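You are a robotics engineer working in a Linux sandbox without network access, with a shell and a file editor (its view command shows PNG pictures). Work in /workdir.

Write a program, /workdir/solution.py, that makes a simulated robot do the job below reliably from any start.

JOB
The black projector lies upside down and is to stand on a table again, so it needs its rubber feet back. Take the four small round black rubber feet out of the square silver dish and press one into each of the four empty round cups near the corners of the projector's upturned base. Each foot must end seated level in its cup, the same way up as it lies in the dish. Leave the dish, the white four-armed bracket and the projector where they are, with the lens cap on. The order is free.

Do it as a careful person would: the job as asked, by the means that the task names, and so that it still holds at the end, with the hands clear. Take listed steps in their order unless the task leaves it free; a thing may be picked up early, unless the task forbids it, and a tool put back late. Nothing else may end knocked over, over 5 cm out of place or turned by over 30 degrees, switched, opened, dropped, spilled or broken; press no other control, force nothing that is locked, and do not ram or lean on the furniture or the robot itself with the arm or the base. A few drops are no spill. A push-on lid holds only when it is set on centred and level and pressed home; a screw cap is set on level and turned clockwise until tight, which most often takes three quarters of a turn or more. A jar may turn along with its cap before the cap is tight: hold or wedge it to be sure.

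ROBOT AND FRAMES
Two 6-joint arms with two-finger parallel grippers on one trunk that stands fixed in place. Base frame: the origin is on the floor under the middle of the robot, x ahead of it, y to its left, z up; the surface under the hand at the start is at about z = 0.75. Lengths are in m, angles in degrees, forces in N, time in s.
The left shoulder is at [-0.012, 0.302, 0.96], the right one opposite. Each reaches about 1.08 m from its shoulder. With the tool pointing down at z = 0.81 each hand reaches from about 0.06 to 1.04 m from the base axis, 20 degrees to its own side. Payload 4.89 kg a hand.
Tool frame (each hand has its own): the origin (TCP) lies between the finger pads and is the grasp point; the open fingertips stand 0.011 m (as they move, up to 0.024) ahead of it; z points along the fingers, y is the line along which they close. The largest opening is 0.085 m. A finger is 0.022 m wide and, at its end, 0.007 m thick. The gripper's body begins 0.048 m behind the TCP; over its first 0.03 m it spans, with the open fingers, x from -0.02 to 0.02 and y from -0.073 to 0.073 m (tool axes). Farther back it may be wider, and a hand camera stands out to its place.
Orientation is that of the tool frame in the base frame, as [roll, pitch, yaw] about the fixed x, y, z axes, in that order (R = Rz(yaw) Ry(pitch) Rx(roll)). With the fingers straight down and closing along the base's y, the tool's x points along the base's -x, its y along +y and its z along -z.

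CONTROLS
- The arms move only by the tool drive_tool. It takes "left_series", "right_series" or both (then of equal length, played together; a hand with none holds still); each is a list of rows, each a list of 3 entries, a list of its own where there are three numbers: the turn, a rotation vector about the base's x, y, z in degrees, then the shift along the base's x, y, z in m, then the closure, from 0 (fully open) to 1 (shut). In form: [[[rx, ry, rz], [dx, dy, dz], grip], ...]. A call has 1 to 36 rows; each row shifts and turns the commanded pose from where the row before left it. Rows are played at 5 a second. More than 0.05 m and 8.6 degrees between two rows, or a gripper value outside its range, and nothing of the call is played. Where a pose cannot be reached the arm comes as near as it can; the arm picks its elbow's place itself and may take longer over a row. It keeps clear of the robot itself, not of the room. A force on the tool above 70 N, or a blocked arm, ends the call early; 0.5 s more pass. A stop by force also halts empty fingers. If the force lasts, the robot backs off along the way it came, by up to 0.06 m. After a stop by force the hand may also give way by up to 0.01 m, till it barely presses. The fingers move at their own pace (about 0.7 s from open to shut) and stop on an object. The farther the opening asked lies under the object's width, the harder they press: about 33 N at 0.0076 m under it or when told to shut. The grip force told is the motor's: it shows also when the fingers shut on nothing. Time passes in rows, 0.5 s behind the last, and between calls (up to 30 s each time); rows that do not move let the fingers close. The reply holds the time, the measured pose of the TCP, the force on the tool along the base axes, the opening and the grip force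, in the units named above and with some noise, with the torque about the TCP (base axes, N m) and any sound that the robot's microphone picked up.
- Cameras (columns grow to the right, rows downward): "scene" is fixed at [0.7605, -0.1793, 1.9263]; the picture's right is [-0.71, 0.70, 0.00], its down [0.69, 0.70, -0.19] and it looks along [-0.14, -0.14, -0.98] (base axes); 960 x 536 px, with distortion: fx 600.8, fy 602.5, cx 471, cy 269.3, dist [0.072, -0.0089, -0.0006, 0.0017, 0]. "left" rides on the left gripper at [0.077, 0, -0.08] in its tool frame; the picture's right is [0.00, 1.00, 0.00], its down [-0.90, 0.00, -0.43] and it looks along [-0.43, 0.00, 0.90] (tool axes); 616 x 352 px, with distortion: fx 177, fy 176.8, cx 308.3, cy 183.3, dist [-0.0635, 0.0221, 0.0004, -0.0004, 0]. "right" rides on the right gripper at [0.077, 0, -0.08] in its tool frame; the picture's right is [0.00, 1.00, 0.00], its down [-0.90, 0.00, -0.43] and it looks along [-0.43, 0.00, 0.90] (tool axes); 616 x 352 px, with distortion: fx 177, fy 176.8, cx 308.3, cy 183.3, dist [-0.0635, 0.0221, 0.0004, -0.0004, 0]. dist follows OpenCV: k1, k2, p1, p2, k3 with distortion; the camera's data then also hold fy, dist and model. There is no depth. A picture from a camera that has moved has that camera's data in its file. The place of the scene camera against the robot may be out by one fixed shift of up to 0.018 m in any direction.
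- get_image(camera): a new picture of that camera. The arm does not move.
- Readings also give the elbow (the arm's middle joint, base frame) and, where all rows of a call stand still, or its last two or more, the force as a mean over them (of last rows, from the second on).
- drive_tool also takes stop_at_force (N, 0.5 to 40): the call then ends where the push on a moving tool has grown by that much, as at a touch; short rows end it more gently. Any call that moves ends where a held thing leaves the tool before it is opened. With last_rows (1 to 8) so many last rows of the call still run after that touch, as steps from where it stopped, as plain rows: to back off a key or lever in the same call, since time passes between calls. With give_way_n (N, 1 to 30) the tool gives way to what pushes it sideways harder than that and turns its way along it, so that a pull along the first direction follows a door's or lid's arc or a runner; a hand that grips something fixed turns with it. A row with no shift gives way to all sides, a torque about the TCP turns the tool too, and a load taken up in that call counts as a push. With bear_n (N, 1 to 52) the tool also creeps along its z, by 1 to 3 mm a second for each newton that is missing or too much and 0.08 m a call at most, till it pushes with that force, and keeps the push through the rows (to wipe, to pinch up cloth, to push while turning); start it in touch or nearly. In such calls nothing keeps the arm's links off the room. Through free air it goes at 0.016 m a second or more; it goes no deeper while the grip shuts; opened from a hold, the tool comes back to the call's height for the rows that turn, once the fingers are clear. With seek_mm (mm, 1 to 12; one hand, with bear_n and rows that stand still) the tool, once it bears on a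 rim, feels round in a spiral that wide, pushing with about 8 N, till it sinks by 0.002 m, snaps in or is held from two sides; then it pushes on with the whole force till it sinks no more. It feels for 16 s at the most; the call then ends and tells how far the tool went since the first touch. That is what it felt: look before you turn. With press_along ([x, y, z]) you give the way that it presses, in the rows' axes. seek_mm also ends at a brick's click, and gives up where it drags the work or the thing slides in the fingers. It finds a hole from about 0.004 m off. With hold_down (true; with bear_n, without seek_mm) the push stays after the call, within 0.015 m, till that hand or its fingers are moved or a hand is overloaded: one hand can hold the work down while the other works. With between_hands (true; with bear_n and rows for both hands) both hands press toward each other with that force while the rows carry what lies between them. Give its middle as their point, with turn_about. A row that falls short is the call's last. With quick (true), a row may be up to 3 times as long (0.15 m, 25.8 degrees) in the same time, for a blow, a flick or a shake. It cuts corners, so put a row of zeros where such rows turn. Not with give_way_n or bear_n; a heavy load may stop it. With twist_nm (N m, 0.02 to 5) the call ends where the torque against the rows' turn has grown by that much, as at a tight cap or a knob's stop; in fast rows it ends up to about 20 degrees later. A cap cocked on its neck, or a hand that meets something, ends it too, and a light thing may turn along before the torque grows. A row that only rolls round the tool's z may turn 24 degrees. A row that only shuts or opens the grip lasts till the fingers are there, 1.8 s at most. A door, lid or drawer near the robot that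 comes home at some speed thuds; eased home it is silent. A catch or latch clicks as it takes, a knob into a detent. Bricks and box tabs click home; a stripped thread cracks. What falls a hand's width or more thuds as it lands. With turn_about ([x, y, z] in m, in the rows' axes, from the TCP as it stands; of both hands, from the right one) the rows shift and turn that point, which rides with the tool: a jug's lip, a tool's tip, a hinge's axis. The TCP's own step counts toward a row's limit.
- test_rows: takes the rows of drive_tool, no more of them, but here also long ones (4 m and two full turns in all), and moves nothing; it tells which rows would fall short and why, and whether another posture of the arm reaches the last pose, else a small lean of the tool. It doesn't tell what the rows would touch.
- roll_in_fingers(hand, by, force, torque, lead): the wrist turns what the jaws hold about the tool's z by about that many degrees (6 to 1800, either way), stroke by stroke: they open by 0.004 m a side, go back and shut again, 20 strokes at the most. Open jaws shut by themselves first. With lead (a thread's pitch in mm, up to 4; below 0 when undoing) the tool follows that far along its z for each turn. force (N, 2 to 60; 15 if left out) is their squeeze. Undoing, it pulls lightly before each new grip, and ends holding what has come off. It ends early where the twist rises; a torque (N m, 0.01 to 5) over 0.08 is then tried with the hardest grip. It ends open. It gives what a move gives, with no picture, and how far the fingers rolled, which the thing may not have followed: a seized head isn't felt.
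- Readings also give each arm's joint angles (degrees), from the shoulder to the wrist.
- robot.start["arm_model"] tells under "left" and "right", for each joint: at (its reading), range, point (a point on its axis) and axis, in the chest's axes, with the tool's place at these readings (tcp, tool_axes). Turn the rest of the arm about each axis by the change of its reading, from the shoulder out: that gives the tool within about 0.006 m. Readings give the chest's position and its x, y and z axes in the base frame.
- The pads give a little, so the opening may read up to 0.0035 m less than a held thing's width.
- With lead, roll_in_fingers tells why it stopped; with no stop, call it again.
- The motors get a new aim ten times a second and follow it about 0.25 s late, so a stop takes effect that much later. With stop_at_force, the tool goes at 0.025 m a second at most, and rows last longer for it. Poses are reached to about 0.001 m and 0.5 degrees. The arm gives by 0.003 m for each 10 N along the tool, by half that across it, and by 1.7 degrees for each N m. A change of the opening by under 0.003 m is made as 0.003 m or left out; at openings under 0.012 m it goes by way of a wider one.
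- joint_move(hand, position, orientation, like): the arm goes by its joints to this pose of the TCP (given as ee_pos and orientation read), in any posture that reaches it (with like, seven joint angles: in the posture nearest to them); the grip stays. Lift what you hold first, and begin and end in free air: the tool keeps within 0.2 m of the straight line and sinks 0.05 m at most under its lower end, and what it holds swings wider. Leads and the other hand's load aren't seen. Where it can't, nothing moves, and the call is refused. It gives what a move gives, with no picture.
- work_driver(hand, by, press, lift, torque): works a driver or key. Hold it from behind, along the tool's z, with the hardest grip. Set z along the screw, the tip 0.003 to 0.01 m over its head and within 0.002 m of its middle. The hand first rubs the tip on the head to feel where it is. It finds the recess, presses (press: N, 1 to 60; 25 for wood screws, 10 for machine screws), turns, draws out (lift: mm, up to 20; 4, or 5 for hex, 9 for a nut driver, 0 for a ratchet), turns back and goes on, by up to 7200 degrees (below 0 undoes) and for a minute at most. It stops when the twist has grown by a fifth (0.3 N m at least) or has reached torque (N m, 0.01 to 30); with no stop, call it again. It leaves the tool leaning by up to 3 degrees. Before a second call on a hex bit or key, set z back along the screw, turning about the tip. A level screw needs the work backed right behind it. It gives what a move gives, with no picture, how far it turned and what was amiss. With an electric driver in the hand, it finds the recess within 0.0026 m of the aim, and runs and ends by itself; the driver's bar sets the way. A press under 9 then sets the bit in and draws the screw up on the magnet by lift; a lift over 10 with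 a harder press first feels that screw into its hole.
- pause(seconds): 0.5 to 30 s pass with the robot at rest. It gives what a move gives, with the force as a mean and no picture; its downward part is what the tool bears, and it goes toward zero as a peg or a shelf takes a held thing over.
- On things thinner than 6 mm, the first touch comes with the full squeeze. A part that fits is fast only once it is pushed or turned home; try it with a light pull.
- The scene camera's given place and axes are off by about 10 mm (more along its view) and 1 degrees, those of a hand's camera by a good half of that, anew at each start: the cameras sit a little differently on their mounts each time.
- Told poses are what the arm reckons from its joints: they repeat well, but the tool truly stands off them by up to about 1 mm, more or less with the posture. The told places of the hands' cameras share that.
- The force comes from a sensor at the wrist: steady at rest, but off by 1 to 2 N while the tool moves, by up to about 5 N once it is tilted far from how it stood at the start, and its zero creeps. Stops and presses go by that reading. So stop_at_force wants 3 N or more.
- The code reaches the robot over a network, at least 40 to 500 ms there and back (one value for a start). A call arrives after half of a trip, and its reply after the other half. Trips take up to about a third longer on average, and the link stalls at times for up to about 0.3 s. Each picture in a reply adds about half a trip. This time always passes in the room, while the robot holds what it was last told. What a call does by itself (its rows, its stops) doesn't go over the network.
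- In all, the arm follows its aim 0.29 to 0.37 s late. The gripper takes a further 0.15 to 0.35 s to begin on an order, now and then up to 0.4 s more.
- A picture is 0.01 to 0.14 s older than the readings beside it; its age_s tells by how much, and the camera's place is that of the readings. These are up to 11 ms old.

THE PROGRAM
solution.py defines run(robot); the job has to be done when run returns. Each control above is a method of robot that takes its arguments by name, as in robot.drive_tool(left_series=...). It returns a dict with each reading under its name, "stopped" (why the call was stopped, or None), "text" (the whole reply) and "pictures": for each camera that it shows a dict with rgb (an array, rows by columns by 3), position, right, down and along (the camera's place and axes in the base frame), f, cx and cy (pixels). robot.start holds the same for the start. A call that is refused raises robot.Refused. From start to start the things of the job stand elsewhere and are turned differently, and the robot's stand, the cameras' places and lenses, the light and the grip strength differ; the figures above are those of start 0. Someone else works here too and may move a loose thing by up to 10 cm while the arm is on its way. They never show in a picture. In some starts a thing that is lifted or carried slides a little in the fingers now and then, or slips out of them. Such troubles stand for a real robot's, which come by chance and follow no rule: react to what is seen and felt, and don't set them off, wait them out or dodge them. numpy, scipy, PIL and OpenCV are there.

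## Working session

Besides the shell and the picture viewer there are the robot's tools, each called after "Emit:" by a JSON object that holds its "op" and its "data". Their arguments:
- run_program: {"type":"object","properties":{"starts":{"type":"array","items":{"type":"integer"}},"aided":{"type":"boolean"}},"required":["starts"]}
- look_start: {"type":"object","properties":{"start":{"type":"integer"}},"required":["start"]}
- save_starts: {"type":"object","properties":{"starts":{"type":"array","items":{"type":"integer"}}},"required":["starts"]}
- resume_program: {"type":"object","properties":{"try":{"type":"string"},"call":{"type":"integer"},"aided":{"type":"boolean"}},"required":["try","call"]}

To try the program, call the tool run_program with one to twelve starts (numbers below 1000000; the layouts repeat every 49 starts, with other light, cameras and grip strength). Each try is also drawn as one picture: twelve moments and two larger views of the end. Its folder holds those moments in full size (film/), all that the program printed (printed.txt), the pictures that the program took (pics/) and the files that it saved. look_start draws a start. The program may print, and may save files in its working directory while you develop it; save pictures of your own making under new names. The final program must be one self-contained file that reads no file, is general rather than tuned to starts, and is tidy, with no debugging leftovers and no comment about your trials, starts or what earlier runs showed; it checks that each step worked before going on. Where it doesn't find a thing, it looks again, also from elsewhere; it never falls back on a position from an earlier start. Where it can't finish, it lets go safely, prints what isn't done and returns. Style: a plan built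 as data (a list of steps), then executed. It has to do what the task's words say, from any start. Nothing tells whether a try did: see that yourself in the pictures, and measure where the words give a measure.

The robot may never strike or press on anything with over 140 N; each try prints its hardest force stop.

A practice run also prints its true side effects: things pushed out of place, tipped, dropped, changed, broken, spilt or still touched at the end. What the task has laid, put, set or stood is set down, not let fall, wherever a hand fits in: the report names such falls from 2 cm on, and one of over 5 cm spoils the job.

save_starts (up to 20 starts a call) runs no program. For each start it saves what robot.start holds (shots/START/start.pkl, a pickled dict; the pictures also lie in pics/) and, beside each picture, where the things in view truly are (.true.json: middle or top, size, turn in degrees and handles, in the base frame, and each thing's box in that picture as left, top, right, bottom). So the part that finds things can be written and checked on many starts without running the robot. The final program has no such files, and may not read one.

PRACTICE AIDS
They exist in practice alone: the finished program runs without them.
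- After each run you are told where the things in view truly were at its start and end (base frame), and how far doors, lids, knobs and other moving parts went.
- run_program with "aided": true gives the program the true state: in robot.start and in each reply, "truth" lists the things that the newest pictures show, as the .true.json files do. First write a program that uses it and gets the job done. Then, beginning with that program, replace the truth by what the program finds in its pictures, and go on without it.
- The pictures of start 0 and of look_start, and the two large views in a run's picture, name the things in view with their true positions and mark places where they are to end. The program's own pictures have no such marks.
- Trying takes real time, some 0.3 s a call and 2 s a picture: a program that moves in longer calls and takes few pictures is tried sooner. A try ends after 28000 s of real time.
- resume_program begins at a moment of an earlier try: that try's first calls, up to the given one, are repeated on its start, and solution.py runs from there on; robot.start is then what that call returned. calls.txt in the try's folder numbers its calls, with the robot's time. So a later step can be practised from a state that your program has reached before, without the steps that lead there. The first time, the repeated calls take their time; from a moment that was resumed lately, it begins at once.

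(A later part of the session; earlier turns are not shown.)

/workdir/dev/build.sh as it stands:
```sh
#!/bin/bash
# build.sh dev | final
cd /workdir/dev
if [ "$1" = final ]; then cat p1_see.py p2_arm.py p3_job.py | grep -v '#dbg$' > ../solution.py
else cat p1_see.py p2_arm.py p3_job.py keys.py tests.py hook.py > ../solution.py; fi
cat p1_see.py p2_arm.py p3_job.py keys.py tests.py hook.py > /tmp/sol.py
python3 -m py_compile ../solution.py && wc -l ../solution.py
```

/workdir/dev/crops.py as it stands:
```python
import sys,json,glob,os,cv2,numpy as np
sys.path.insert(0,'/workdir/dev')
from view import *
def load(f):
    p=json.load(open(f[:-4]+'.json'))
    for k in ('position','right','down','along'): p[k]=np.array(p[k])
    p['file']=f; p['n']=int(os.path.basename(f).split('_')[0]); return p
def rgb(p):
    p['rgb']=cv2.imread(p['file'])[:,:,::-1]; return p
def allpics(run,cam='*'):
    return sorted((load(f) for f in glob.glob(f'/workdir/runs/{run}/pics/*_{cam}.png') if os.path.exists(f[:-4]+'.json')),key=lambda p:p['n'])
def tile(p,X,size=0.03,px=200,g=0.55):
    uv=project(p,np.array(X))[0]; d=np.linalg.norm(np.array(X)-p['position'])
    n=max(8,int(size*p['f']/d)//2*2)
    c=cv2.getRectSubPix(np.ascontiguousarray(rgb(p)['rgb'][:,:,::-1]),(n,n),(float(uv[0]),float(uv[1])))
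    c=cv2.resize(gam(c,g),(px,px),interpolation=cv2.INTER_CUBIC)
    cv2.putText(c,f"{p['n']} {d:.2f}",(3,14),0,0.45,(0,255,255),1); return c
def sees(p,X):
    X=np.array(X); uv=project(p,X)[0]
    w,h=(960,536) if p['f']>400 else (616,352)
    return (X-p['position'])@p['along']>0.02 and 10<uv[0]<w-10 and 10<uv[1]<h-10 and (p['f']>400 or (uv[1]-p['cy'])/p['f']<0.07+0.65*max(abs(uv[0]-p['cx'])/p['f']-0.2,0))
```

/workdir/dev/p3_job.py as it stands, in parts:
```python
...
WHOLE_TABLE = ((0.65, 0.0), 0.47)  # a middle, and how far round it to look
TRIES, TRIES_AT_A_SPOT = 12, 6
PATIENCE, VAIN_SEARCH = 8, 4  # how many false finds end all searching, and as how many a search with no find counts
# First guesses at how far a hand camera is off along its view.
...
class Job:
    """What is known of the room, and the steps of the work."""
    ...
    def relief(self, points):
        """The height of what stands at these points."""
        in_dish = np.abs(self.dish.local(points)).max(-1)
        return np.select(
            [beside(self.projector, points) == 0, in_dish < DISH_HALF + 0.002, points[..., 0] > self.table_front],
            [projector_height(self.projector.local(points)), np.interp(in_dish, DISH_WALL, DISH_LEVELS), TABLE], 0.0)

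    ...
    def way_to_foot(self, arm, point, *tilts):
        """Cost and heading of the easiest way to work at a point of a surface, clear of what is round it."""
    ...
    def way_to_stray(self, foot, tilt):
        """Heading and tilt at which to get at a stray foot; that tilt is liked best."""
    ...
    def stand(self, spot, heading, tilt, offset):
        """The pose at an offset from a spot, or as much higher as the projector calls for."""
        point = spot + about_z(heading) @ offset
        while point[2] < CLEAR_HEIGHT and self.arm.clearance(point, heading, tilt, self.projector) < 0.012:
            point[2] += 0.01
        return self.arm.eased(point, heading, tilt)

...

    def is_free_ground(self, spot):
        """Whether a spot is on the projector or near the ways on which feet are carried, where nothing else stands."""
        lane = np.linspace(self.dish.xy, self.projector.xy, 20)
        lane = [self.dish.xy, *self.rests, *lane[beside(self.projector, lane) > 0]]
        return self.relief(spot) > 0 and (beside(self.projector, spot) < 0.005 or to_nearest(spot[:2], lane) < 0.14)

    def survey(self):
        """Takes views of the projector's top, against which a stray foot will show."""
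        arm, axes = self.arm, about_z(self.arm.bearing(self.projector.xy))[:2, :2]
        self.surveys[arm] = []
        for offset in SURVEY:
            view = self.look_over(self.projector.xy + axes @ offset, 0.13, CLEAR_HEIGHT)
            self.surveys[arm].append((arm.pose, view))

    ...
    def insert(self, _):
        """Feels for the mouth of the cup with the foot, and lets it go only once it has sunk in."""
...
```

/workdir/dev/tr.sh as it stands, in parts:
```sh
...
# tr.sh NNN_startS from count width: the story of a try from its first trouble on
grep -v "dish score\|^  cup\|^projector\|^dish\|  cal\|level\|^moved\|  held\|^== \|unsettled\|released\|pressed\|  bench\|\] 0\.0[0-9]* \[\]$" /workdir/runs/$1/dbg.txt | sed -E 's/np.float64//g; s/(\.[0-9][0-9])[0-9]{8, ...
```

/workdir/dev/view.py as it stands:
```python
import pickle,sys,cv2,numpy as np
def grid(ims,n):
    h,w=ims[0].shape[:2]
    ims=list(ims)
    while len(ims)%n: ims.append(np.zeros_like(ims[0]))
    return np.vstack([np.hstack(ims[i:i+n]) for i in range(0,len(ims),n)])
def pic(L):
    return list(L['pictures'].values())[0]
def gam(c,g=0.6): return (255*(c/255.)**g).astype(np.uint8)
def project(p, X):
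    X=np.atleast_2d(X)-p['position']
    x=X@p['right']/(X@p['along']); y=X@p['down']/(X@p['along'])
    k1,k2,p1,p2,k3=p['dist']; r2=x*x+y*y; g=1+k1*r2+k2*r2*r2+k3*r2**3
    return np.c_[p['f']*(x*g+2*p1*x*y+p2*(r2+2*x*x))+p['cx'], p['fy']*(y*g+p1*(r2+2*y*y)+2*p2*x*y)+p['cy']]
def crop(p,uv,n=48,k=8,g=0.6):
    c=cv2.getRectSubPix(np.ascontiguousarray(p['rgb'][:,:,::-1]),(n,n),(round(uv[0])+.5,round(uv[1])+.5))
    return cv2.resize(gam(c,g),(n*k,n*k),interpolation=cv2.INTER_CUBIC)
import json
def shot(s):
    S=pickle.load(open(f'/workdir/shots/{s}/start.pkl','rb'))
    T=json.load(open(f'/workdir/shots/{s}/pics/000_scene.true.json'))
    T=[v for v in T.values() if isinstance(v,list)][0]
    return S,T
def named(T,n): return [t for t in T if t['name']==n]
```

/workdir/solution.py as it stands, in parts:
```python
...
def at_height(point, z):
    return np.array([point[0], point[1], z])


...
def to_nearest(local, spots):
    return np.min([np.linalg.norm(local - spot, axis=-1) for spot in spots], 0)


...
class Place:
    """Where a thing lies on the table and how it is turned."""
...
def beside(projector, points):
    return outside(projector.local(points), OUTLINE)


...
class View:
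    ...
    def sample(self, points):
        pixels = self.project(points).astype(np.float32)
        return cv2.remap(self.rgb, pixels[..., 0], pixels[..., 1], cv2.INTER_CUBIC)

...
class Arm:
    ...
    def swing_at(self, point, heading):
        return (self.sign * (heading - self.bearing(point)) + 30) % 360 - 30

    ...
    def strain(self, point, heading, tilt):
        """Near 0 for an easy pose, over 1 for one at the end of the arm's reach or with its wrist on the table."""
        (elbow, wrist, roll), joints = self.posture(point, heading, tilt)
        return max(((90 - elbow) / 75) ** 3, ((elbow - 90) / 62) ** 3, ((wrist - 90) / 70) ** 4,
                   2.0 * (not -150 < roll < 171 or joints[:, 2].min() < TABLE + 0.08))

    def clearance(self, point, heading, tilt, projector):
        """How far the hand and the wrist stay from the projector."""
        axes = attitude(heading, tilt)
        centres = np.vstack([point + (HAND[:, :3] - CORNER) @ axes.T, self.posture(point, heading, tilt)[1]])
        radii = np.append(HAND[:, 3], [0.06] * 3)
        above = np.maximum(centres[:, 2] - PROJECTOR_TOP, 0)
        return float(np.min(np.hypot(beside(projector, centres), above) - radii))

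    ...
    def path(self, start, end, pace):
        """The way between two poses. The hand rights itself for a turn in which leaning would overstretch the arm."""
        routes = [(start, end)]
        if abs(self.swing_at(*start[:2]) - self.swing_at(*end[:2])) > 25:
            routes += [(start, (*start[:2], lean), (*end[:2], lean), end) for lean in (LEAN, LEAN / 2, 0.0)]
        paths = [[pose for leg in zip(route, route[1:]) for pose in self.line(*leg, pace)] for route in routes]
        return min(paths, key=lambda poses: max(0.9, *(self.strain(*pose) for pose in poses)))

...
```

View /tmp/map.png

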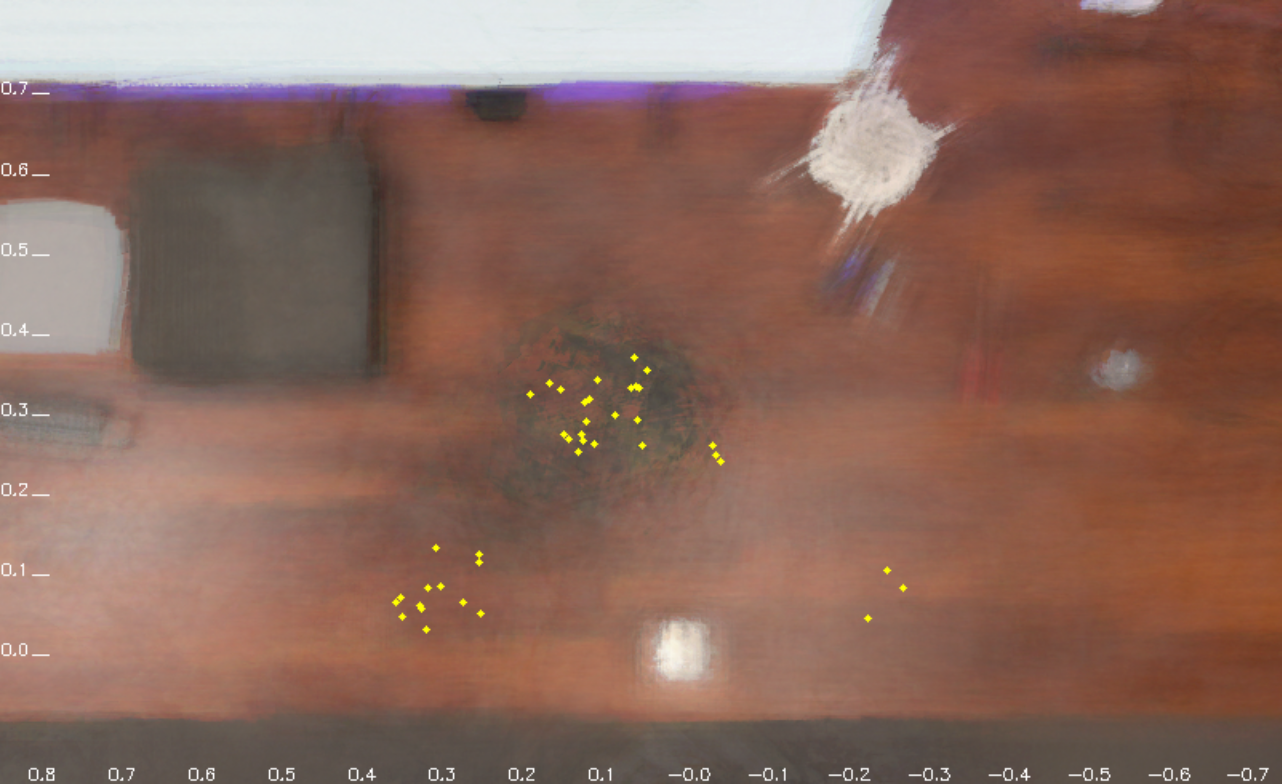

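```bash
cd /workdir; python3 - <<'E'
p='dev/p3_job.py'
s=open(p).read()
old=s[s.index('    def is_free_ground(self, spot):'):s.index('    def survey(self):')]
new='''    def is_free_ground(self, spot):
        """Whether a spot is where nothing else stands: at the projector, or near the ways on which feet are carried."""
        lane = np.linspace(self.dish.xy, self.projector.xy, 20)
        lane = [self.dish.xy, *self.rests, *lane[beside(self.projector, lane) > 0]]
        margin = 0.15 if spot[0] < self.table_front + WORK_STRIP else 0.005
        return self.relief(spot) > 0 and (beside(self.projector, spot) < margin or to_nearest(spot[:2], lane) < 0.14)

'''
s=s.replace(old,new)
old='TRIES, TRIES_AT_A_SPOT = 12, 6\n'
s=s.replace(old,'WORK_STRIP = 0.245  # the depth of the clear space along the front of the table\n'+old)
open(p,'w').write(s)
E
dev/build.sh final; awk 'length>120' solution.py; diff solution.py dev/final_042.py
cat > /tmp/chk2.py <<'E'
import sys,pickle,itertools; sys.path.insert(0,'/workdir/dev'); sys.path.insert(0,'/workdir')
from crops import *
import solution as S
class R: 
    start=pickle.load(open('/workdir/shots/0/start.pkl','rb'))
job=S.Job(R); job.dish=S.Place((0.53,0),0); job.projector=S.Place((0.673,0.331),2); job.table_front=0.465
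job.arm=arm=job.arms[1]
for X in ([0.476,0.276,0.7525],[0.48,0.35,0.7525],[0.49,0.5,0.7525],[0.6,0.52,0.7525],[0.68,0.56,0.7525],[0.49,0.2,0.7525]):
  X=np.array(X); spot=S.at_height(X,.75)
  h=job.way_to_foot(arm,spot+0.03*S.UP,S.LEAN)[1]
  out=[]
  for half in (0.03,0.01):
    poses=[job.stand(spot,h,S.LEAN,(-0.03-half,a,0.03)) for a in (-0.025,0.025)]
    out.append([(round(arm.strain(*p),2),round(p[0][2],3),round(p[2])) for p in poses])
  try:
    hh,t=job.way_to_stray(X,40); w=(round(hh),t,round(arm.swing_at(X,hh)),round(arm.strain(spot,hh,t),2),round(arm.clearance(spot,hh,t,job.projector),3))
  except S.Trouble as e: w=e
  print(X[:2],job.is_free_ground(X),'look',round(h),round(arm.swing_at(X,h)),out,'pinch',w)
E
python3 /tmp/chk2.py | sed 's/np.float64//g'
```

```text
1471 ../solution.py
684d683
< WORK_STRIP = 0.245  # the depth of the clear space along the front of the table
995c994
<         """Whether a spot is where nothing else stands: at the projector, or near the ways on which feet are carried."""
---
>         """Whether a spot is on the projector or near the ways on which feet are carried, where nothing else stands."""
998,999c997
<         margin = 0.15 if spot[0] < self.table_front + WORK_STRIP else 0.005
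<         return self.relief(spot) > 0 and (beside(self.projector, spot) < margin or to_nearest(spot[:2], lane) < 0.14)
---
>         return self.relief(spot) > 0 and (beside(self.projector, spot) < 0.005 or to_nearest(spot[:2], lane) < 0.14)
[0.476 0.276] True look -49 30 [[((0.93), (0.78), 15), ((0.95), (0.78), 25)], [((0.96), (0.78), 20), ((0.97), (0.78), 30)]] pinch (-299, 58.0, 280, (0.47), 0.011)
[0.48 0.35] True look -29 20 [[((0.92), (0.78), 10), ((0.92), (0.78), 15)], [((0.95), (0.78), 15), ((0.95), (0.78), 20)]] pinch the stray foot is out of reach
[0.49 0.5 ] True look -79 90 [[((0.2), (0.78), 40), ((0.1), (0.78), 40)], [((0.22), (0.78), 40), ((0.12), (0.78), 40)]] pinch (-89, 58.0, 100, (0.06), 0.029)
[0.6  0.52] True look -109 120 [[((0.01), (0.78), 40), ((0.01), (0.78), 40)], [((0.01), (0.78), 40), ((0.01), (0.78), 40)]] pinch (-99, 40, 110, (0.02), 0.028)
[0.68 0.56] True look -97 110 [[((0.02), (0.78), 40), ((0.02), (0.78), 40)], [((0.02), (0.78), 40), ((0.02), (0.78), 40)]] pinch (-97, 40, 110, (0.03), 0.063)
[0.49 0.2 ] True look -307 280 [[((0.13), (0.78), 40), ((0.25), (0.78), 40)], [((0.14), (0.78), 40), ((0.27), (0.78), 40)]] pinch (-307, 40, 280, (0.22), 0.011)
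```

```bash
cd /workdir; cp solution.py dev/final_043.py; python3 -c "
import random
r=random.SystemRandom(); L=r.sample(range(49),11); print([l+49*r.randrange(100,20000) for l in L], L)"
```

```text
[500271, 927334, 466988, 484254, 362695, 526317, 481150, 500647, 646141, 553560, 149393] [30, 9, 18, 36, 46, 8, 19, 14, 27, 7, 41]
```

Emit:
{"op": "run_program", "data": {"starts": [2001,500271,927334,466988,484254,362695,526317,481150,500647,646141,553560,149393], "aided": false}}

```text
start 2001: the program ran to its end; ended at 631 s after 447 calls; force stops 0; side effects: none; picture: runs/043_start2001/film.png
truly, at the start (base frame, m): rubber foot middle [0.548, -0.018, 0.756], turned -90.0 degrees; lens side rear foot cup top [0.783, 0.431, 0.865], turned 2.0 degrees; rubber foot middle [0.512, -0.018, 0.756], turned -90.0 degrees; lens side front foot cup top [0.789, 0.273, 0.865], turned 2.0 degrees; rubber foot middle [0.548, 0.018, 0.756], turned -90.0 degrees; vent side rear foot cup top [0.555, 0.422, 0.865], turned 2.0 degrees; rubber foot middle [0.512, 0.018, 0.756], turned -90.0 degrees; vent side front foot cup top [0.561, 0.264, 0.865], turned 2.0 degrees; screw dish middle [0.53, 0.0, 0.756], turned -90.0 degrees; projector middle [0.673, 0.331, 0.81], turned 2.0 degrees; lens cap middle [0.76, 0.179, 0.822], turned 2.0 degrees; ceiling bracket middle [1.156, -0.24, 0.775], turned -90.0 degrees; dust filter middle [0.53, 0.355, 0.817], turned 2.0 degrees; tilt foot middle [0.692, 0.235, 0.857], turned 2.0 degrees
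truly, at the end (base frame, m): rubber foot middle [0.783, 0.431, 0.868], turned 46.0 degrees; lens side rear foot cup top [0.783, 0.431, 0.865], turned 2.0 degrees; rubber foot middle [0.789, 0.272, 0.868], turned 50.0 degrees; lens side front foot cup top [0.79, 0.273, 0.865], turned 2.0 degrees; rubber foot middle [0.555, 0.423, 0.868], turned -27.0 degrees; vent side rear foot cup top [0.555, 0.422, 0.865], turned 2.0 degrees; rubber foot middle [0.561, 0.265, 0.868], turned -28.0 degrees; vent side front foot cup top [0.561, 0.264, 0.865], turned 2.0 degrees; screw dish middle [0.53, 0.0, 0.756], turned -90.0 degrees; projector middle [0.673, 0.331, 0.81], turned 2.0 degrees; lens cap middle [0.76, 0.179, 0.822], turned 2.0 degrees; ceiling bracket middle [1.156, -0.24, 0.775], turned -90.0 degrees; tilt foot middle [0.692, 0.235, 0.857], turned 2.0 degrees; focus ring middle [0.76, 0.188, 0.822], turned to 20.0 degrees (shut 0.0, open 120.0); dust filter middle [0.53, 0.355, 0.817], turned 2.0 degrees
truly, parts that move: focus ring turns from 0 (shut) to 120 (open) degrees: 20 at the start, 20 to 20 on the way, 20 at the end; console power button slides from 0 (shut) to 2 (open) mm: -0 at the start, -0 to -0 on the way, -0 at the end; projector source button slides from 0 (shut) to 2 (open) mm: -0 at the start, -0 to -0 on the way, -0 at the end; projector power button slides from 0 (shut) to 2 (open) mm: -0 at the start, -0 to -0 on the way, -0 at the end
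All four feet are seated.

start 500271: the program ran to its end; ended at 595 s after 458 calls; force stops 0; side effects: none; picture: runs/043_start500271/film.png
truly, at the start (base frame, m): lens side rear foot cup top [0.739, 0.374, 0.865], turned 16.0 degrees; lens side front foot cup top [0.782, 0.221, 0.865], turned 16.0 degrees; vent side rear foot cup top [0.519, 0.312, 0.865], turned 16.0 degrees; vent side front foot cup top [0.561, 0.16, 0.865], turned 16.0 degrees; screw dish middle [0.53, 0.0, 0.756], turned -90.0 degrees; projector middle [0.655, 0.251, 0.81], turned 16.0 degrees; lens cap middle [0.775, 0.123, 0.822], turned 16.0 degrees; ceiling bracket middle [1.156, -0.24, 0.775], turned -90.0 degrees; dust filter middle [0.51, 0.241, 0.817], turned 16.0 degrees; tilt foot middle [0.696, 0.163, 0.857], turned 16.0 degrees
truly, at the end (base frame, m): lens side rear foot cup top [0.739, 0.374, 0.865], turned 16.0 degrees; rubber foot middle [0.782, 0.221, 0.868], turned 146.0 degrees; lens side front foot cup top [0.782, 0.221, 0.865], turned 16.0 degrees; rubber foot middle [0.519, 0.312, 0.868], turned -95.0 degrees; vent side rear foot cup top [0.519, 0.312, 0.865], turned 16.0 degrees; rubber foot middle [0.562, 0.159, 0.868], turned -143.0 degrees; vent side front foot cup top [0.561, 0.16, 0.865], turned 16.0 degrees; screw dish middle [0.53, 0.0, 0.756], turned -90.0 degrees; projector middle [0.655, 0.251, 0.81], turned 16.0 degrees; lens cap middle [0.775, 0.123, 0.822], turned 16.0 degrees; ceiling bracket middle [1.156, -0.24, 0.775], turned -90.0 degrees; tilt foot middle [0.696, 0.163, 0.857], turned 16.0 degrees; dust filter middle [0.51, 0.241, 0.817], turned 16.0 degrees; focus ring middle [0.772, 0.132, 0.822], turned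 to 20.0 degrees (shut 0.0, open 120.0)
truly, parts that move: focus ring turns from 0 (shut) to 120 (open) degrees: 20 at the start, 20 to 20 on the way, 20 at the end; console power button slides from 0 (shut) to 2 (open) mm: -0 at the start, -0 to -0 on the way, -0 at the end; inner pliers handle turns from 0 (shut) to 172 (open) degrees: -0 at the start, -0 to -0 on the way, -0 at the end; outer pliers handle turns from 0 (shut) to 172 (open) degrees: -0 at the start, -0 to -0 on the way, -0 at the end
regrip (lens side front): right arm: the foot slipped out of the fingers.
All four feet are seated.

start 927334: the program ran to its end; ended at 689 s after 522 calls; force stops 0; side effects: none; picture: runs/043_start927334/film.png
truly, at the start (base frame, m): rubber foot middle [0.598, -0.068, 0.756], turned -90.0 degrees; lens side rear foot cup top [0.648, 0.415, 0.865], turned 55.0 degrees; rubber foot middle [0.562, -0.068, 0.756], turned -90.0 degrees; lens side front foot cup top [0.779, 0.324, 0.865], turned 55.0 degrees; rubber foot middle [0.598, -0.032, 0.756], turned -90.0 degrees; vent side rear foot cup top [0.518, 0.227, 0.865], turned 55.0 degrees; rubber foot middle [0.562, -0.032, 0.756], turned -90.0 degrees; vent side front foot cup top [0.648, 0.137, 0.865], turned 55.0 degrees; screw dish middle [0.58, -0.05, 0.756], turned -90.0 degrees; projector middle [0.662, 0.266, 0.81], turned 55.0 degrees; lens cap middle [0.836, 0.244, 0.822], turned 55.0 degrees; ceiling bracket middle [1.206, -0.29, 0.775], turned -90.0 degrees; dust filter middle [0.557, 0.166, 0.817], turned 55.0 degrees; tilt foot middle [0.75, 0.224, 0.857], turned 55.0 degrees
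truly, at the end (base frame, m): rubber foot middle [0.648, 0.415, 0.868], turned 63.0 degrees; lens side rear foot cup top [0.648, 0.415, 0.865], turned 55.0 degrees; rubber foot middle [0.779, 0.324, 0.868], turned 39.0 degrees; lens side front foot cup top [0.779, 0.324, 0.865], turned 55.0 degrees; rubber foot middle [0.518, 0.226, 0.868], turned 174.0 degrees; vent side rear foot cup top [0.518, 0.227, 0.865], turned 55.0 degrees; rubber foot middle [0.649, 0.136, 0.868], turned -109.0 degrees; vent side front foot cup top [0.648, 0.137, 0.865], turned 55.0 degrees; screw dish middle [0.58, -0.05, 0.756], turned -90.0 degrees; projector middle [0.662, 0.266, 0.81], turned 55.0 degrees; lens cap middle [0.836, 0.244, 0.822], turned 55.0 degrees; ceiling bracket middle [1.206, -0.29, 0.775], turned -90.0 degrees; dust filter middle [0.557, 0.166, 0.817], turned 55.0 degrees; tilt foot middle [0.75, 0.224, 0.857], turned 55.0 degrees; focus ring middle [0.828, 0.25, 0.822], turned to 20.0 degrees (shut 0.0, open 120.0)
truly, parts that move: focus ring turns from 0 (shut) to 120 (open) degrees: 20 at the start, 20 to 20 on the way, 20 at the end; console power button slides from 0 (shut) to 2 (open) mm: -0 at the start, -0 to -0 on the way, -0 at the end; projector power button slides from 0 (shut) to 2 (open) mm: -0 at the start, -0 to -0 on the way, -0 at the end; projector source button slides from 0 (shut) to 2 (open) mm: -0 at the start, -0 to -0 on the way, -0 at the end
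carry (lens side rear): left arm: the foot slipped out of the fingers.
All four feet are seated.

start 466988: the program ran to its end; ended at 613 s after 447 calls; force stops 0; side effects: none; picture: runs/043_start466988/film.png
truly, at the start (base frame, m): lens side rear foot cup top [1.067, 0.138, 0.865], turned -27.0 degrees; lens side front foot cup top [0.996, -0.004, 0.865], turned -27.0 degrees; vent side rear foot cup top [0.863, 0.241, 0.865], turned -27.0 degrees; vent side front foot cup top [0.792, 0.1, 0.865], turned -27.0 degrees; screw dish middle [0.58, 0.0, 0.756], turned -90.0 degrees; projector middle [0.922, 0.104, 0.81], turned -27.0 degrees; lens cap middle [0.924, -0.072, 0.822], turned -27.0 degrees; ceiling bracket middle [1.206, -0.24, 0.775], turned -90.0 degrees; dust filter middle [0.809, 0.194, 0.817], turned -27.0 degrees
truly, at the end (base frame, m): rubber foot middle [1.068, 0.138, 0.868], turned -44.0 degrees; lens side rear foot cup top [1.067, 0.138, 0.865], turned -27.0 degrees; rubber foot middle [0.995, -0.004, 0.868], turned -54.0 degrees; lens side front foot cup top [0.996, -0.004, 0.865], turned -27.0 degrees; rubber foot middle [0.863, 0.241, 0.868], turned -38.0 degrees; vent side rear foot cup top [0.863, 0.241, 0.865], turned -27.0 degrees; rubber foot middle [0.791, 0.099, 0.868], turned 10.0 degrees; vent side front foot cup top [0.792, 0.1, 0.865], turned -27.0 degrees; screw dish middle [0.58, 0.0, 0.756], turned -90.0 degrees; projector middle [0.922, 0.104, 0.81], turned -27.0 degrees; lens cap middle [0.924, -0.072, 0.822], turned -27.0 degrees; ceiling bracket middle [1.206, -0.24, 0.775], turned -90.0 degrees; tilt foot middle [0.893, 0.011, 0.857], turned -27.0 degrees; focus ring middle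 [0.929, -0.063, 0.822], turned to 20.0 degrees (shut 0.0, open 120.0); dust filter middle [0.809, 0.194, 0.817], turned -27.0 degrees; precision screwdriver middle [1.057, -0.224, 0.757], turned 39.0 degrees
truly, parts that move: focus ring turns from 0 (shut) to 120 (open) degrees: 20 at the start, 20 to 20 on the way, 20 at the end; console power button slides from 0 (shut) to 2 (open) mm: -0 at the start, -0 to -0 on the way, -0 at the end; second bracket arm slides from -48 (shut) to 22 (open) mm: 0 at the start, 0 to 0 on the way, 0 at the end; inner pliers handle turns from 0 (shut) to 172 (open) degrees: -0 at the start, -0 to -0 on the way, -0 at the end; outer pliers handle turns from 0 (shut) to 172 (open) degrees: -0 at the start, -0 to -0 on the way, -0 at the end; first bracket arm slides from -46 (shut) to 24 (open) mm: -0 at the start, -0 to -0 on the way, -0 at the end
All four feet are seated.

start 484254: the program ran to its end; ended at 641 s after 459 calls; force stops 0; side effects: none; picture: runs/043_start484254/film.png
truly, at the start (base frame, m): rubber foot middle [0.598, -0.018, 0.756], turned -90.0 degrees; lens side rear foot cup top [0.642, 0.473, 0.865], turned 49.0 degrees; rubber foot middle [0.562, -0.018, 0.756], turned -90.0 degrees; lens side front foot cup top [0.761, 0.368, 0.865], turned 49.0 degrees; vent side rear foot cup top [0.491, 0.301, 0.865], turned 49.0 degrees; vent side front foot cup top [0.61, 0.196, 0.865], turned 49.0 degrees; screw dish middle [0.58, 0.0, 0.756], turned -90.0 degrees; projector middle [0.638, 0.323, 0.81], turned 49.0 degrees; lens cap middle [0.809, 0.282, 0.822], turned 49.0 degrees; ceiling bracket middle [1.206, -0.24, 0.775], turned -90.0 degrees; tilt foot middle [0.721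, 0.272, 0.857], turned 49.0 degrees; dust filter middle [0.523, 0.236, 0.817], turned 49.0 degrees; focus ring middle [0.802, 0.289, 0.822], turned to 20.0 degrees (shut 0.0, open 120.0)
truly, at the end (base frame, m): lens side rear foot cup top [0.642, 0.473, 0.865], turned 49.0 degrees; rubber foot middle [0.76, 0.368, 0.868], turned 37.0 degrees; lens side front foot cup top [0.761, 0.368, 0.865], turned 49.0 degrees; rubber foot middle [0.491, 0.301, 0.868], turned 38.0 degrees; vent side rear foot cup top [0.491, 0.301, 0.865], turned 49.0 degrees; rubber foot middle [0.61, 0.196, 0.868], turned 68.0 degrees; vent side front foot cup top [0.61, 0.196, 0.865], turned 49.0 degrees; screw dish middle [0.58, 0.0, 0.756], turned -90.0 degrees; projector middle [0.638, 0.323, 0.81], turned 49.0 degrees; lens cap middle [0.809, 0.282, 0.822], turned 49.0 degrees; ceiling bracket middle [1.206, -0.24, 0.775], turned -90.0 degrees; dust filter middle [0.523, 0.236, 0.817], turned 49.0 degrees; tilt foot middle [0.721, 0.272, 0.857], turned 49.0 degrees; focus ring middle [0.802, 0.289, 0.822], turned to 20.0 degrees (shut 0.0, open 120.0)
truly, parts that move: focus ring turns from 0 (shut) to 120 (open) degrees: 20 at the start, 20 to 20 on the way, 20 at the end; console power button slides from 0 (shut) to 2 (open) mm: -0 at the start, -0 to -0 on the way, -0 at the end; projector source button slides from 0 (shut) to 2 (open) mm: -0 at the start, -0 to -0 on the way, -0 at the end; projector power button slides from 0 (shut) to 2 (open) mm: -0 at the start, -0 to -0 on the way, -0 at the end
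All four feet are seated.

start 362695: the program ran to its end; ended at 589 s after 472 calls; force stops 0; side effects: none; picture: runs/043_start362695/film.png
truly, at the start (base frame, m): rubber foot middle [0.598, -0.018, 0.756], turned -90.0 degrees; lens side rear foot cup top [0.96, -0.025, 0.865], turned -86.0 degrees; rubber foot middle [0.562, -0.018, 0.756], turned -90.0 degrees; lens side front foot cup top [0.802, -0.037, 0.865], turned -86.0 degrees; rubber foot middle [0.598, 0.018, 0.756], turned -90.0 degrees; vent side rear foot cup top [0.943, 0.203, 0.865], turned -86.0 degrees; rubber foot middle [0.562, 0.018, 0.756], turned -90.0 degrees; vent side front foot cup top [0.785, 0.192, 0.865], turned -86.0 degrees; screw dish middle [0.58, 0.0, 0.756], turned -90.0 degrees; projector middle [0.856, 0.082, 0.81], turned -86.0 degrees; lens cap middle [0.707, -0.011, 0.822], turned -86.0 degrees; ceiling bracket middle [1.206, -0.24, 0.775], turned -90.0 degrees; tilt foot middle [0.761, 0.059, 0.857], turned -86.0 degrees; dust filter middle [0.874, 0.226, 0.817], turned -86.0 degrees; focus ring middle [0.716, -0.01, 0.822], turned to 20.0 degrees (shut 0.0, open 120.0)
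truly, at the end (base frame, m): rubber foot middle [0.959, -0.025, 0.868], turned -55.0 degrees; lens side rear foot cup top [0.96, -0.025, 0.865], turned -86.0 degrees; rubber foot middle [0.802, -0.036, 0.868], turned -58.0 degrees; lens side front foot cup top [0.802, -0.037, 0.865], turned -86.0 degrees; rubber foot middle [0.943, 0.204, 0.868], turned -52.0 degrees; vent side rear foot cup top [0.943, 0.204, 0.865], turned -86.0 degrees; rubber foot middle [0.784, 0.191, 0.868], turned -42.0 degrees; vent side front foot cup top [0.785, 0.192, 0.865], turned -86.0 degrees; screw dish middle [0.581, 0.0, 0.756], turned -90.0 degrees; projector middle [0.856, 0.082, 0.81], turned -86.0 degrees; lens cap middle [0.707, -0.011, 0.822], turned -86.0 degrees; ceiling bracket middle [1.206, -0.24, 0.775], turned -90.0 degrees; tilt foot middle [0.761, 0.059, 0.857], turned -86.0 degrees; focus ring middle [0.717, -0.01, 0.822], turned to 20.0 degrees (shut 0.0, open 120.0); dust filter middle [0.874, 0.226, 0.817], turned -86.0 degrees; precision screwdriver middle [1.057, -0.224, 0.757], turned 39.0 degrees
truly, parts that move: focus ring turns from 0 (shut) to 120 (open) degrees: 20 at the start, 20 to 20 on the way, 20 at the end; console power button slides from 0 (shut) to 2 (open) mm: -0 at the start, -0 to -0 on the way, -0 at the end
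All four feet are seated.

start 526317: the program ran to its end; ended at 2277 s after 1585 calls; force stops 0; side effects: none; picture: runs/043_start526317/film.png
truly, at the start (base frame, m): lens side rear foot cup top [0.944, -0.248, 0.865], turned -87.0 degrees; lens side front foot cup top [0.786, -0.258, 0.865], turned -87.0 degrees; vent side rear foot cup top [0.931, -0.02, 0.865], turned -87.0 degrees; vent side front foot cup top [0.772, -0.029, 0.865], turned -87.0 degrees; screw dish middle [0.58, -0.1, 0.756], turned -90.0 degrees; projector middle [0.842, -0.14, 0.81], turned -87.0 degrees; lens cap middle [0.691, -0.231, 0.822], turned -87.0 degrees; ceiling bracket middle [1.206, -0.34, 0.775], turned -90.0 degrees; focus ring middle [0.701, -0.23, 0.822], turned to 20.0 degrees (shut 0.0, open 120.0); tilt foot middle [0.747, -0.161, 0.857], turned -87.0 degrees
truly, at the end (base frame, m): rubber foot middle [0.945, -0.248, 0.868], turned -169.0 degrees; lens side rear foot cup top [0.944, -0.248, 0.865], turned -87.0 degrees; rubber foot middle [0.786, -0.258, 0.868], turned -169.0 degrees; lens side front foot cup top [0.786, -0.258, 0.865], turned -87.0 degrees; vent side rear foot cup top [0.931, -0.02, 0.865], turned -87.0 degrees; vent side front foot cup top [0.773, -0.029, 0.865], turned -87.0 degrees; screw dish middle [0.581, -0.1, 0.756], turned -90.0 degrees; projector middle [0.842, -0.14, 0.81], turned -87.0 degrees; lens cap middle [0.691, -0.231, 0.822], turned -87.0 degrees; ceiling bracket middle [1.206, -0.34, 0.775], turned -90.0 degrees; tilt foot middle [0.747, -0.161, 0.857], turned -87.0 degrees; focus ring middle [0.701, -0.23, 0.822], turned to 20.0 degrees (shut 0.0, open 120.0); dust filter middle [0.863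, 0.004, 0.817], turned -87.0 degrees; cross-head screwdriver middle [0.975, -0.486, 0.761], turned 85.0 degrees; precision screwdriver middle [1.057, -0.324, 0.757], turned 39.0 degrees; outer pliers handle middle [1.029, -0.365, 0.756], turned to -0.0 degrees (shut 0.0, open 172.0)
truly, parts that move: focus ring turns from 0 (shut) to 120 (open) degrees: 20 at the start, 20 to 20 on the way, 20 at the end; inner pliers handle turns from 0 (shut) to 172 (open) degrees: -0 at the start, -0 to -0 on the way, -0 at the end; outer pliers handle turns from 0 (shut) to 172 (open) degrees: -0 at the start, -0 to -0 on the way, -0 at the end; first bracket arm slides from -46 (shut) to 24 (open) mm: -0 at the start, -0 to -0 on the way, -0 at the end; first arm pivot turns from -60 (shut) to 40 (open) degrees: -0 at the start, -0 to -0 on the way, -0 at the end; second bracket arm slides from -48 (shut) to 22 (open) mm: 0 at the start, 0 to 0 on the way, 0 at the end; console power button slides from 0 (shut) to 2 (open) mm: -0 at the start, -0 to -0 on the way, -0 at the end; pliers jaw turns from 0 (shut) to 25 (open) degrees: 0 at the start, 0 to 0 on the way, 0 at the end
carry (vent side front): right arm: the foot slipped out of the fingers.
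fetch (vent side front): no loose foot is in sight.
fetch (vent side front): no loose foot is in sight.
Not done: no foot is seated in these cups: vent side front.

start 481150: the program ran to its end; ended at 615 s after 450 calls; force stops 0; side effects: none; picture: runs/043_start481150/film.png
truly, at the start (base frame, m): lens side rear foot cup top [1.046, 0.088, 0.865], turned -50.0 degrees; lens side front foot cup top [0.925, -0.014, 0.865], turned -50.0 degrees; vent side rear foot cup top [0.899, 0.263, 0.865], turned -50.0 degrees; vent side front foot cup top [0.778, 0.161, 0.865], turned -50.0 degrees; screw dish middle [0.58, 0.0, 0.756], turned -90.0 degrees; projector middle [0.899, 0.113, 0.81], turned -50.0 degrees; lens cap middle [0.833, -0.049, 0.822], turned -50.0 degrees; ceiling bracket middle [1.206, -0.24, 0.775], turned -90.0 degrees; dust filter middle [0.83, 0.241, 0.817], turned -50.0 degrees
truly, at the end (base frame, m): rubber foot middle [1.047, 0.088, 0.868], turned -50.0 degrees; lens side rear foot cup top [1.047, 0.088, 0.865], turned -50.0 degrees; rubber foot middle [0.925, -0.014, 0.868], turned -53.0 degrees; lens side front foot cup top [0.925, -0.014, 0.865], turned -50.0 degrees; rubber foot middle [0.899, 0.263, 0.868], turned -36.0 degrees; vent side rear foot cup top [0.899, 0.263, 0.865], turned -50.0 degrees; rubber foot middle [0.777, 0.16, 0.868], turned -35.0 degrees; vent side front foot cup top [0.778, 0.161, 0.865], turned -50.0 degrees; screw dish middle [0.58, 0.0, 0.756], turned -90.0 degrees; projector middle [0.899, 0.113, 0.81], turned -50.0 degrees; lens cap middle [0.833, -0.049, 0.822], turned -50.0 degrees; ceiling bracket middle [1.206, -0.24, 0.775], turned -90.0 degrees; tilt foot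 middle [0.836, 0.039, 0.857], turned -50.0 degrees; focus ring middle [0.84, -0.043, 0.822], turned to 20.0 degrees (shut 0.0, open 120.0); dust filter middle [0.831, 0.241, 0.817], turned -50.0 degrees; precision screwdriver middle [1.057, -0.224, 0.757], turned 39.0 degrees
truly, parts that move: focus ring turns from 0 (shut) to 120 (open) degrees: 20 at the start, 20 to 20 on the way, 20 at the end; console power button slides from 0 (shut) to 2 (open) mm: -0 at the start, -0 to -0 on the way, -0 at the end; second bracket arm slides from -48 (shut) to 22 (open) mm: 0 at the start, 0 to 0 on the way, 0 at the end; second arm pivot turns from -60 (shut) to 40 (open) degrees: -0 at the start, -0 to -0 on the way, -0 at the end; first bracket arm slides from -46 (shut) to 24 (open) mm: -0 at the start, -0 to -0 on the way, -0 at the end; inner pliers handle turns from 0 (shut) to 172 (open) degrees: -0 at the start, -0 to -0 on the way, -0 at the end; outer pliers handle turns from 0 (shut) to 172 (open) degrees: -0 at the start, -0 to -0 on the way, -0 at the end
All four feet are seated.

start 500647: the program ran to its end; ended at 713 s after 479 calls; force stops 0; side effects: none; picture: runs/043_start500647/film.png
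truly, at the start (base frame, m): lens side rear foot cup top [0.771, 0.369, 0.865], turned 3.0 degrees; lens side front foot cup top [0.779, 0.211, 0.865], turned 3.0 degrees; vent side rear foot cup top [0.542, 0.358, 0.865], turned 3.0 degrees; vent side front foot cup top [0.55, 0.2, 0.865], turned 3.0 degrees; screw dish middle [0.63, -0.05, 0.756], turned -90.0 degrees; projector middle [0.661, 0.268, 0.81], turned 3.0 degrees; lens cap middle [0.75, 0.117, 0.822], turned 3.0 degrees; ceiling bracket middle [1.256, -0.29, 0.775], turned -90.0 degrees; dust filter middle [0.518, 0.29, 0.817], turned 3.0 degrees; tilt foot middle [0.682, 0.173, 0.857], turned 3.0 degrees; focus ring middle [0.75, 0.126, 0.822], turned to 20.0 degrees (shut 0.0, open 120.0)
truly, at the end (base frame, m): lens side rear foot cup top [0.771, 0.369, 0.865], turned 3.0 degrees; rubber foot middle [0.779, 0.212, 0.868], turned 13.0 degrees; lens side front foot cup top [0.779, 0.211, 0.865], turned 3.0 degrees; rubber foot middle [0.543, 0.358, 0.868], turned -65.0 degrees; vent side rear foot cup top [0.542, 0.358, 0.865], turned 3.0 degrees; rubber foot middle [0.551, 0.2, 0.868], turned -69.0 degrees; vent side front foot cup top [0.55, 0.2, 0.865], turned 3.0 degrees; screw dish middle [0.63, -0.05, 0.756], turned -90.0 degrees; projector middle [0.661, 0.268, 0.81], turned 3.0 degrees; lens cap middle [0.751, 0.117, 0.822], turned 3.0 degrees; ceiling bracket middle [1.256, -0.29, 0.775], turned -90.0 degrees; tilt foot middle [0.682, 0.173, 0.857], turned 3.0 degrees; focus ring middle [0.75, 0.126, 0.822], turned to 20.0 degrees (shut 0.0, open 120.0); dust filter middle [0.518, 0.29, 0.817], turned 3.0 degrees
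truly, parts that move: focus ring turns from 0 (shut) to 120 (open) degrees: 20 at the start, 20 to 20 on the way, 20 at the end; console power button slides from 0 (shut) to 2 (open) mm: -0 at the start, -0 to -0 on the way, -0 at the end; projector power button slides from 0 (shut) to 2 (open) mm: -0 at the start, -0 to -0 on the way, -0 at the end; projector source button slides from 0 (shut) to 2 (open) mm: -0 at the start, -0 to -0 on the way, -0 at the end
All four feet are seated.

start 646141: the program ran to its end; ended at 577 s after 432 calls; force stops 0; side effects: none; picture: runs/043_start646141/film.png
truly, at the start (base frame, m): lens side rear foot cup top [0.928, -0.087, 0.865], turned -124.0 degrees; lens side front foot cup top [0.797, 0.002, 0.865], turned -124.0 degrees; vent side rear foot cup top [1.057, 0.102, 0.865], turned -124.0 degrees; vent side front foot cup top [0.926, 0.191, 0.865], turned -124.0 degrees; screw dish middle [0.58, 0.0, 0.756], turned -90.0 degrees; projector middle [0.913, 0.062, 0.81], turned -124.0 degrees; lens cap middle [0.739, 0.082, 0.822], turned -124.0 degrees; ceiling bracket middle [1.206, -0.24, 0.775], turned -90.0 degrees; tilt foot middle [0.825, 0.103, 0.857], turned -124.0 degrees; focus ring middle [0.747, 0.076, 0.822], turned to 20.0 degrees (shut 0.0, open 120.0)
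truly, at the end (base frame, m): rubber foot middle [0.928, -0.086, 0.868], turned -61.0 degrees; lens side rear foot cup top [0.928, -0.087, 0.865], turned -124.0 degrees; rubber foot middle [0.797, 0.003, 0.868], turned -55.0 degrees; lens side front foot cup top [0.797, 0.002, 0.865], turned -124.0 degrees; rubber foot middle [1.057, 0.102, 0.868], turned -48.0 degrees; vent side rear foot cup top [1.057, 0.102, 0.865], turned -124.0 degrees; rubber foot middle [0.926, 0.192, 0.868], turned -28.0 degrees; vent side front foot cup top [0.926, 0.191, 0.865], turned -124.0 degrees; screw dish middle [0.58, 0.0, 0.756], turned -90.0 degrees; projector middle [0.913, 0.062, 0.81], turned -124.0 degrees; lens cap middle [0.739, 0.082, 0.822], turned -124.0 degrees; ceiling bracket middle [1.206, -0.24, 0.775], turned -90.0 degrees; tilt foot middle [0.825, 0.103, 0.857], turned -124.0 degrees; focus ring middle [0.747, 0.076, 0.822], turned to 20.0 degrees (shut 0.0, open 120.0); dust filter middle [1.017, 0.163, 0.817], turned -124.0 degrees; precision screwdriver middle [1.057, -0.224, 0.757], turned 39.0 degrees
truly, parts that move: focus ring turns from 0 (shut) to 120 (open) degrees: 20 at the start, 20 to 20 on the way, 20 at the end; console power button slides from 0 (shut) to 2 (open) mm: -0 at the start, -0 to -0 on the way, -0 at the end; inner pliers handle turns from 0 (shut) to 172 (open) degrees: -0 at the start, -0 to -0 on the way, -0 at the end; outer pliers handle turns from 0 (shut) to 172 (open) degrees: -0 at the start, -0 to -0 on the way, -0 at the end; second bracket arm slides from -48 (shut) to 22 (open) mm: 0 at the start, 0 to 0 on the way, 0 at the end; first bracket arm slides from -46 (shut) to 24 (open) mm: -0 at the start, -0 to -0 on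 the way, -0 at the end; first arm pivot turns from -60 (shut) to 40 (open) degrees: -0 at the start, -0 to -0 on the way, -0 at the end
All four feet are seated.

start 553560: the program ran to its end; ended at 806 s after 471 calls; force stops 0; side effects: none; picture: runs/043_start553560/film.png
truly, at the start (base frame, m): rubber foot middle [0.548, -0.068, 0.756], turned -90.0 degrees; lens side rear foot cup top [0.652, 0.443, 0.865], turned 28.0 degrees; rubber foot middle [0.512, -0.068, 0.756], turned -90.0 degrees; lens side front foot cup top [0.727, 0.303, 0.865], turned 28.0 degrees; rubber foot middle [0.548, -0.032, 0.756], turned -90.0 degrees; vent side rear foot cup top [0.45, 0.335, 0.865], turned 28.0 degrees; rubber foot middle [0.512, -0.032, 0.756], turned -90.0 degrees; vent side front foot cup top [0.525, 0.195, 0.865], turned 28.0 degrees; screw dish middle [0.53, -0.05, 0.756], turned -90.0 degrees; projector middle [0.596, 0.305, 0.81], turned 28.0 degrees; lens cap middle [0.742, 0.206, 0.822], turned 28.0 degrees; ceiling bracket middle [1.156, -0.29, 0.775], turned -90.0 degrees; tilt foot middle [0.656, 0.227, 0.857], turned 28.0 degrees; dust filter middle [0.457, 0.263, 0.817], turned 28.0 degrees; focus ring middle [0.737, 0.215, 0.822], turned to 20.0 degrees (shut 0.0, open 120.0)
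truly, at the end (base frame, m): rubber foot middle [0.652, 0.443, 0.868], turned 51.0 degrees; lens side rear foot cup top [0.652, 0.443, 0.865], turned 28.0 degrees; rubber foot middle [0.727, 0.304, 0.868], turned 31.0 degrees; lens side front foot cup top [0.727, 0.303, 0.865], turned 28.0 degrees; rubber foot middle [0.451, 0.335, 0.868], turned -66.0 degrees; vent side rear foot cup top [0.45, 0.335, 0.865], turned 28.0 degrees; rubber foot middle [0.526, 0.195, 0.868], turned -75.0 degrees; vent side front foot cup top [0.525, 0.195, 0.865], turned 28.0 degrees; screw dish middle [0.53, -0.05, 0.756], turned -90.0 degrees; projector middle [0.596, 0.305, 0.81], turned 28.0 degrees; lens cap middle [0.742, 0.206, 0.822], turned 28.0 degrees; ceiling bracket middle [1.156, -0.29, 0.775], turned -90.0 degrees; tilt foot middle [0.656, 0.227, 0.857], turned 28.0 degrees; dust filter middle [0.457, 0.263, 0.817], turned 28.0 degrees; focus ring middle [0.737, 0.215, 0.822], turned to 20.0 degrees (shut 0.0, open 120.0); console power button middle [0.874, 0.357, 0.788], slid to -0.0 (shut 0.0, open 0.002)
truly, parts that move: focus ring turns from 0 (shut) to 120 (open) degrees: 20 at the start, 20 to 20 on the way, 20 at the end; console power button slides from 0 (shut) to 2 (open) mm: -0 at the start, -0 to -0 on the way, -0 at the end; projector source button slides from 0 (shut) to 2 (open) mm: -0 at the start, -0 to -0 on the way, -0 at the end; projector power button slides from 0 (shut) to 2 (open) mm: -0 at the start, -0 to -0 on the way, -0 at the end
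carry (lens side rear): left arm: the foot slipped out of the fingers.
All four feet are seated.

start 149393: the program ran to its end; ended at 620 s after 473 calls; force stops 0; side effects: none; picture: runs/043_start149393/film.png
truly, at the start (base frame, m): rubber foot middle [0.548, -0.018, 0.756], turned -90.0 degrees; lens side rear foot cup top [0.783, 0.431, 0.865], turned 2.0 degrees; rubber foot middle [0.512, -0.018, 0.756], turned -90.0 degrees; lens side front foot cup top [0.789, 0.273, 0.865], turned 2.0 degrees; rubber foot middle [0.548, 0.018, 0.756], turned -90.0 degrees; vent side rear foot cup top [0.555, 0.422, 0.865], turned 2.0 degrees; rubber foot middle [0.512, 0.018, 0.756], turned -90.0 degrees; vent side front foot cup top [0.561, 0.264, 0.865], turned 2.0 degrees; screw dish middle [0.53, 0.0, 0.756], turned -90.0 degrees; projector middle [0.673, 0.331, 0.81], turned 2.0 degrees; lens cap middle [0.76, 0.179, 0.822], turned 2.0 degrees; ceiling bracket middle [1.156, -0.24, 0.775], turned -90.0 degrees; dust filter middle [0.53, 0.355, 0.817], turned 2.0 degrees; tilt foot middle [0.692, 0.235, 0.857], turned 2.0 degrees; focus ring middle [0.76, 0.188, 0.822], turned to 20.0 degrees (shut 0.0, open 120.0)
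truly, at the end (base frame, m): rubber foot middle [0.783, 0.431, 0.868], turned 44.0 degrees; lens side rear foot cup top [0.783, 0.431, 0.865], turned 2.0 degrees; rubber foot middle [0.79, 0.273, 0.868], turned 51.0 degrees; lens side front foot cup top [0.789, 0.273, 0.865], turned 2.0 degrees; rubber foot middle [0.554, 0.423, 0.868], turned -28.0 degrees; vent side rear foot cup top [0.555, 0.422, 0.865], turned 2.0 degrees; rubber foot middle [0.561, 0.265, 0.868], turned -57.0 degrees; vent side front foot cup top [0.561, 0.264, 0.865], turned 2.0 degrees; screw dish middle [0.53, 0.0, 0.756], turned -90.0 degrees; projector middle [0.673, 0.331, 0.81], turned 2.0 degrees; lens cap middle [0.76, 0.179, 0.822], turned 2.0 degrees; ceiling bracket middle [1.156, -0.24, 0.775], turned -90.0 degrees; tilt foot middle [0.692, 0.235, 0.857], turned 2.0 degrees; focus ring middle [0.76, 0.188, 0.822], turned to 20.0 degrees (shut 0.0, open 120.0); dust filter middle [0.53, 0.355, 0.817], turned 2.0 degrees
truly, parts that move: focus ring turns from 0 (shut) to 120 (open) degrees: 20 at the start, 20 to 20 on the way, 20 at the end; console power button slides from 0 (shut) to 2 (open) mm: -0 at the start, -0 to -0 on the way, -0 at the end
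All four feet are seated.
```

```bash
cd /workdir; python3 - <<'E'
import sys; sys.path.insert(0,'/workdir/dev')
from crops import *
rows=[]
for run,X in (('043_start500271',[0.739,0.374,0.868]),('043_start484254',[0.642,0.473,0.868]),('043_start500647',[0.771,0.369,0.868]),('043_start526317',[0.931,-0.02,0.868])):
    P=[p for p in allpics(run) if p['f']<400]
    c=[p for p in P if sees(p,X)]
    near=[p for p in c if np.linalg.norm(p['position']-X)<0.16]
    print(run,[p['n'] for p in near], P[-1]['n'])
    last=near[-1]['n']
    later=sorted([p for p in c if p['n']>last],key=lambda p:np.linalg.norm(p['position']-X))[:3]+[c[-1]]
    t=[tile(p,X,0.06) for p in [near[0],near[-1]]+later]
    t+= [np.zeros_like(t[0])]*(6-len(t)); rows+=t
cv2.imwrite('/tmp/c43.png',grid(rows,6))
print([p['n'] for p in allpics('043_start526317','scene')])
E
```

```text
043_start500271 [48, 50, 90, 92] 505
043_start484254 [49, 51, 97, 99] 508
043_start500647 [43, 45, 87, 89] 530
043_start526317 [339, 342, 386, 388, 392, 428] 1658
[0, 4, 559, 733, 918, 1091, 1316, 1508]
```

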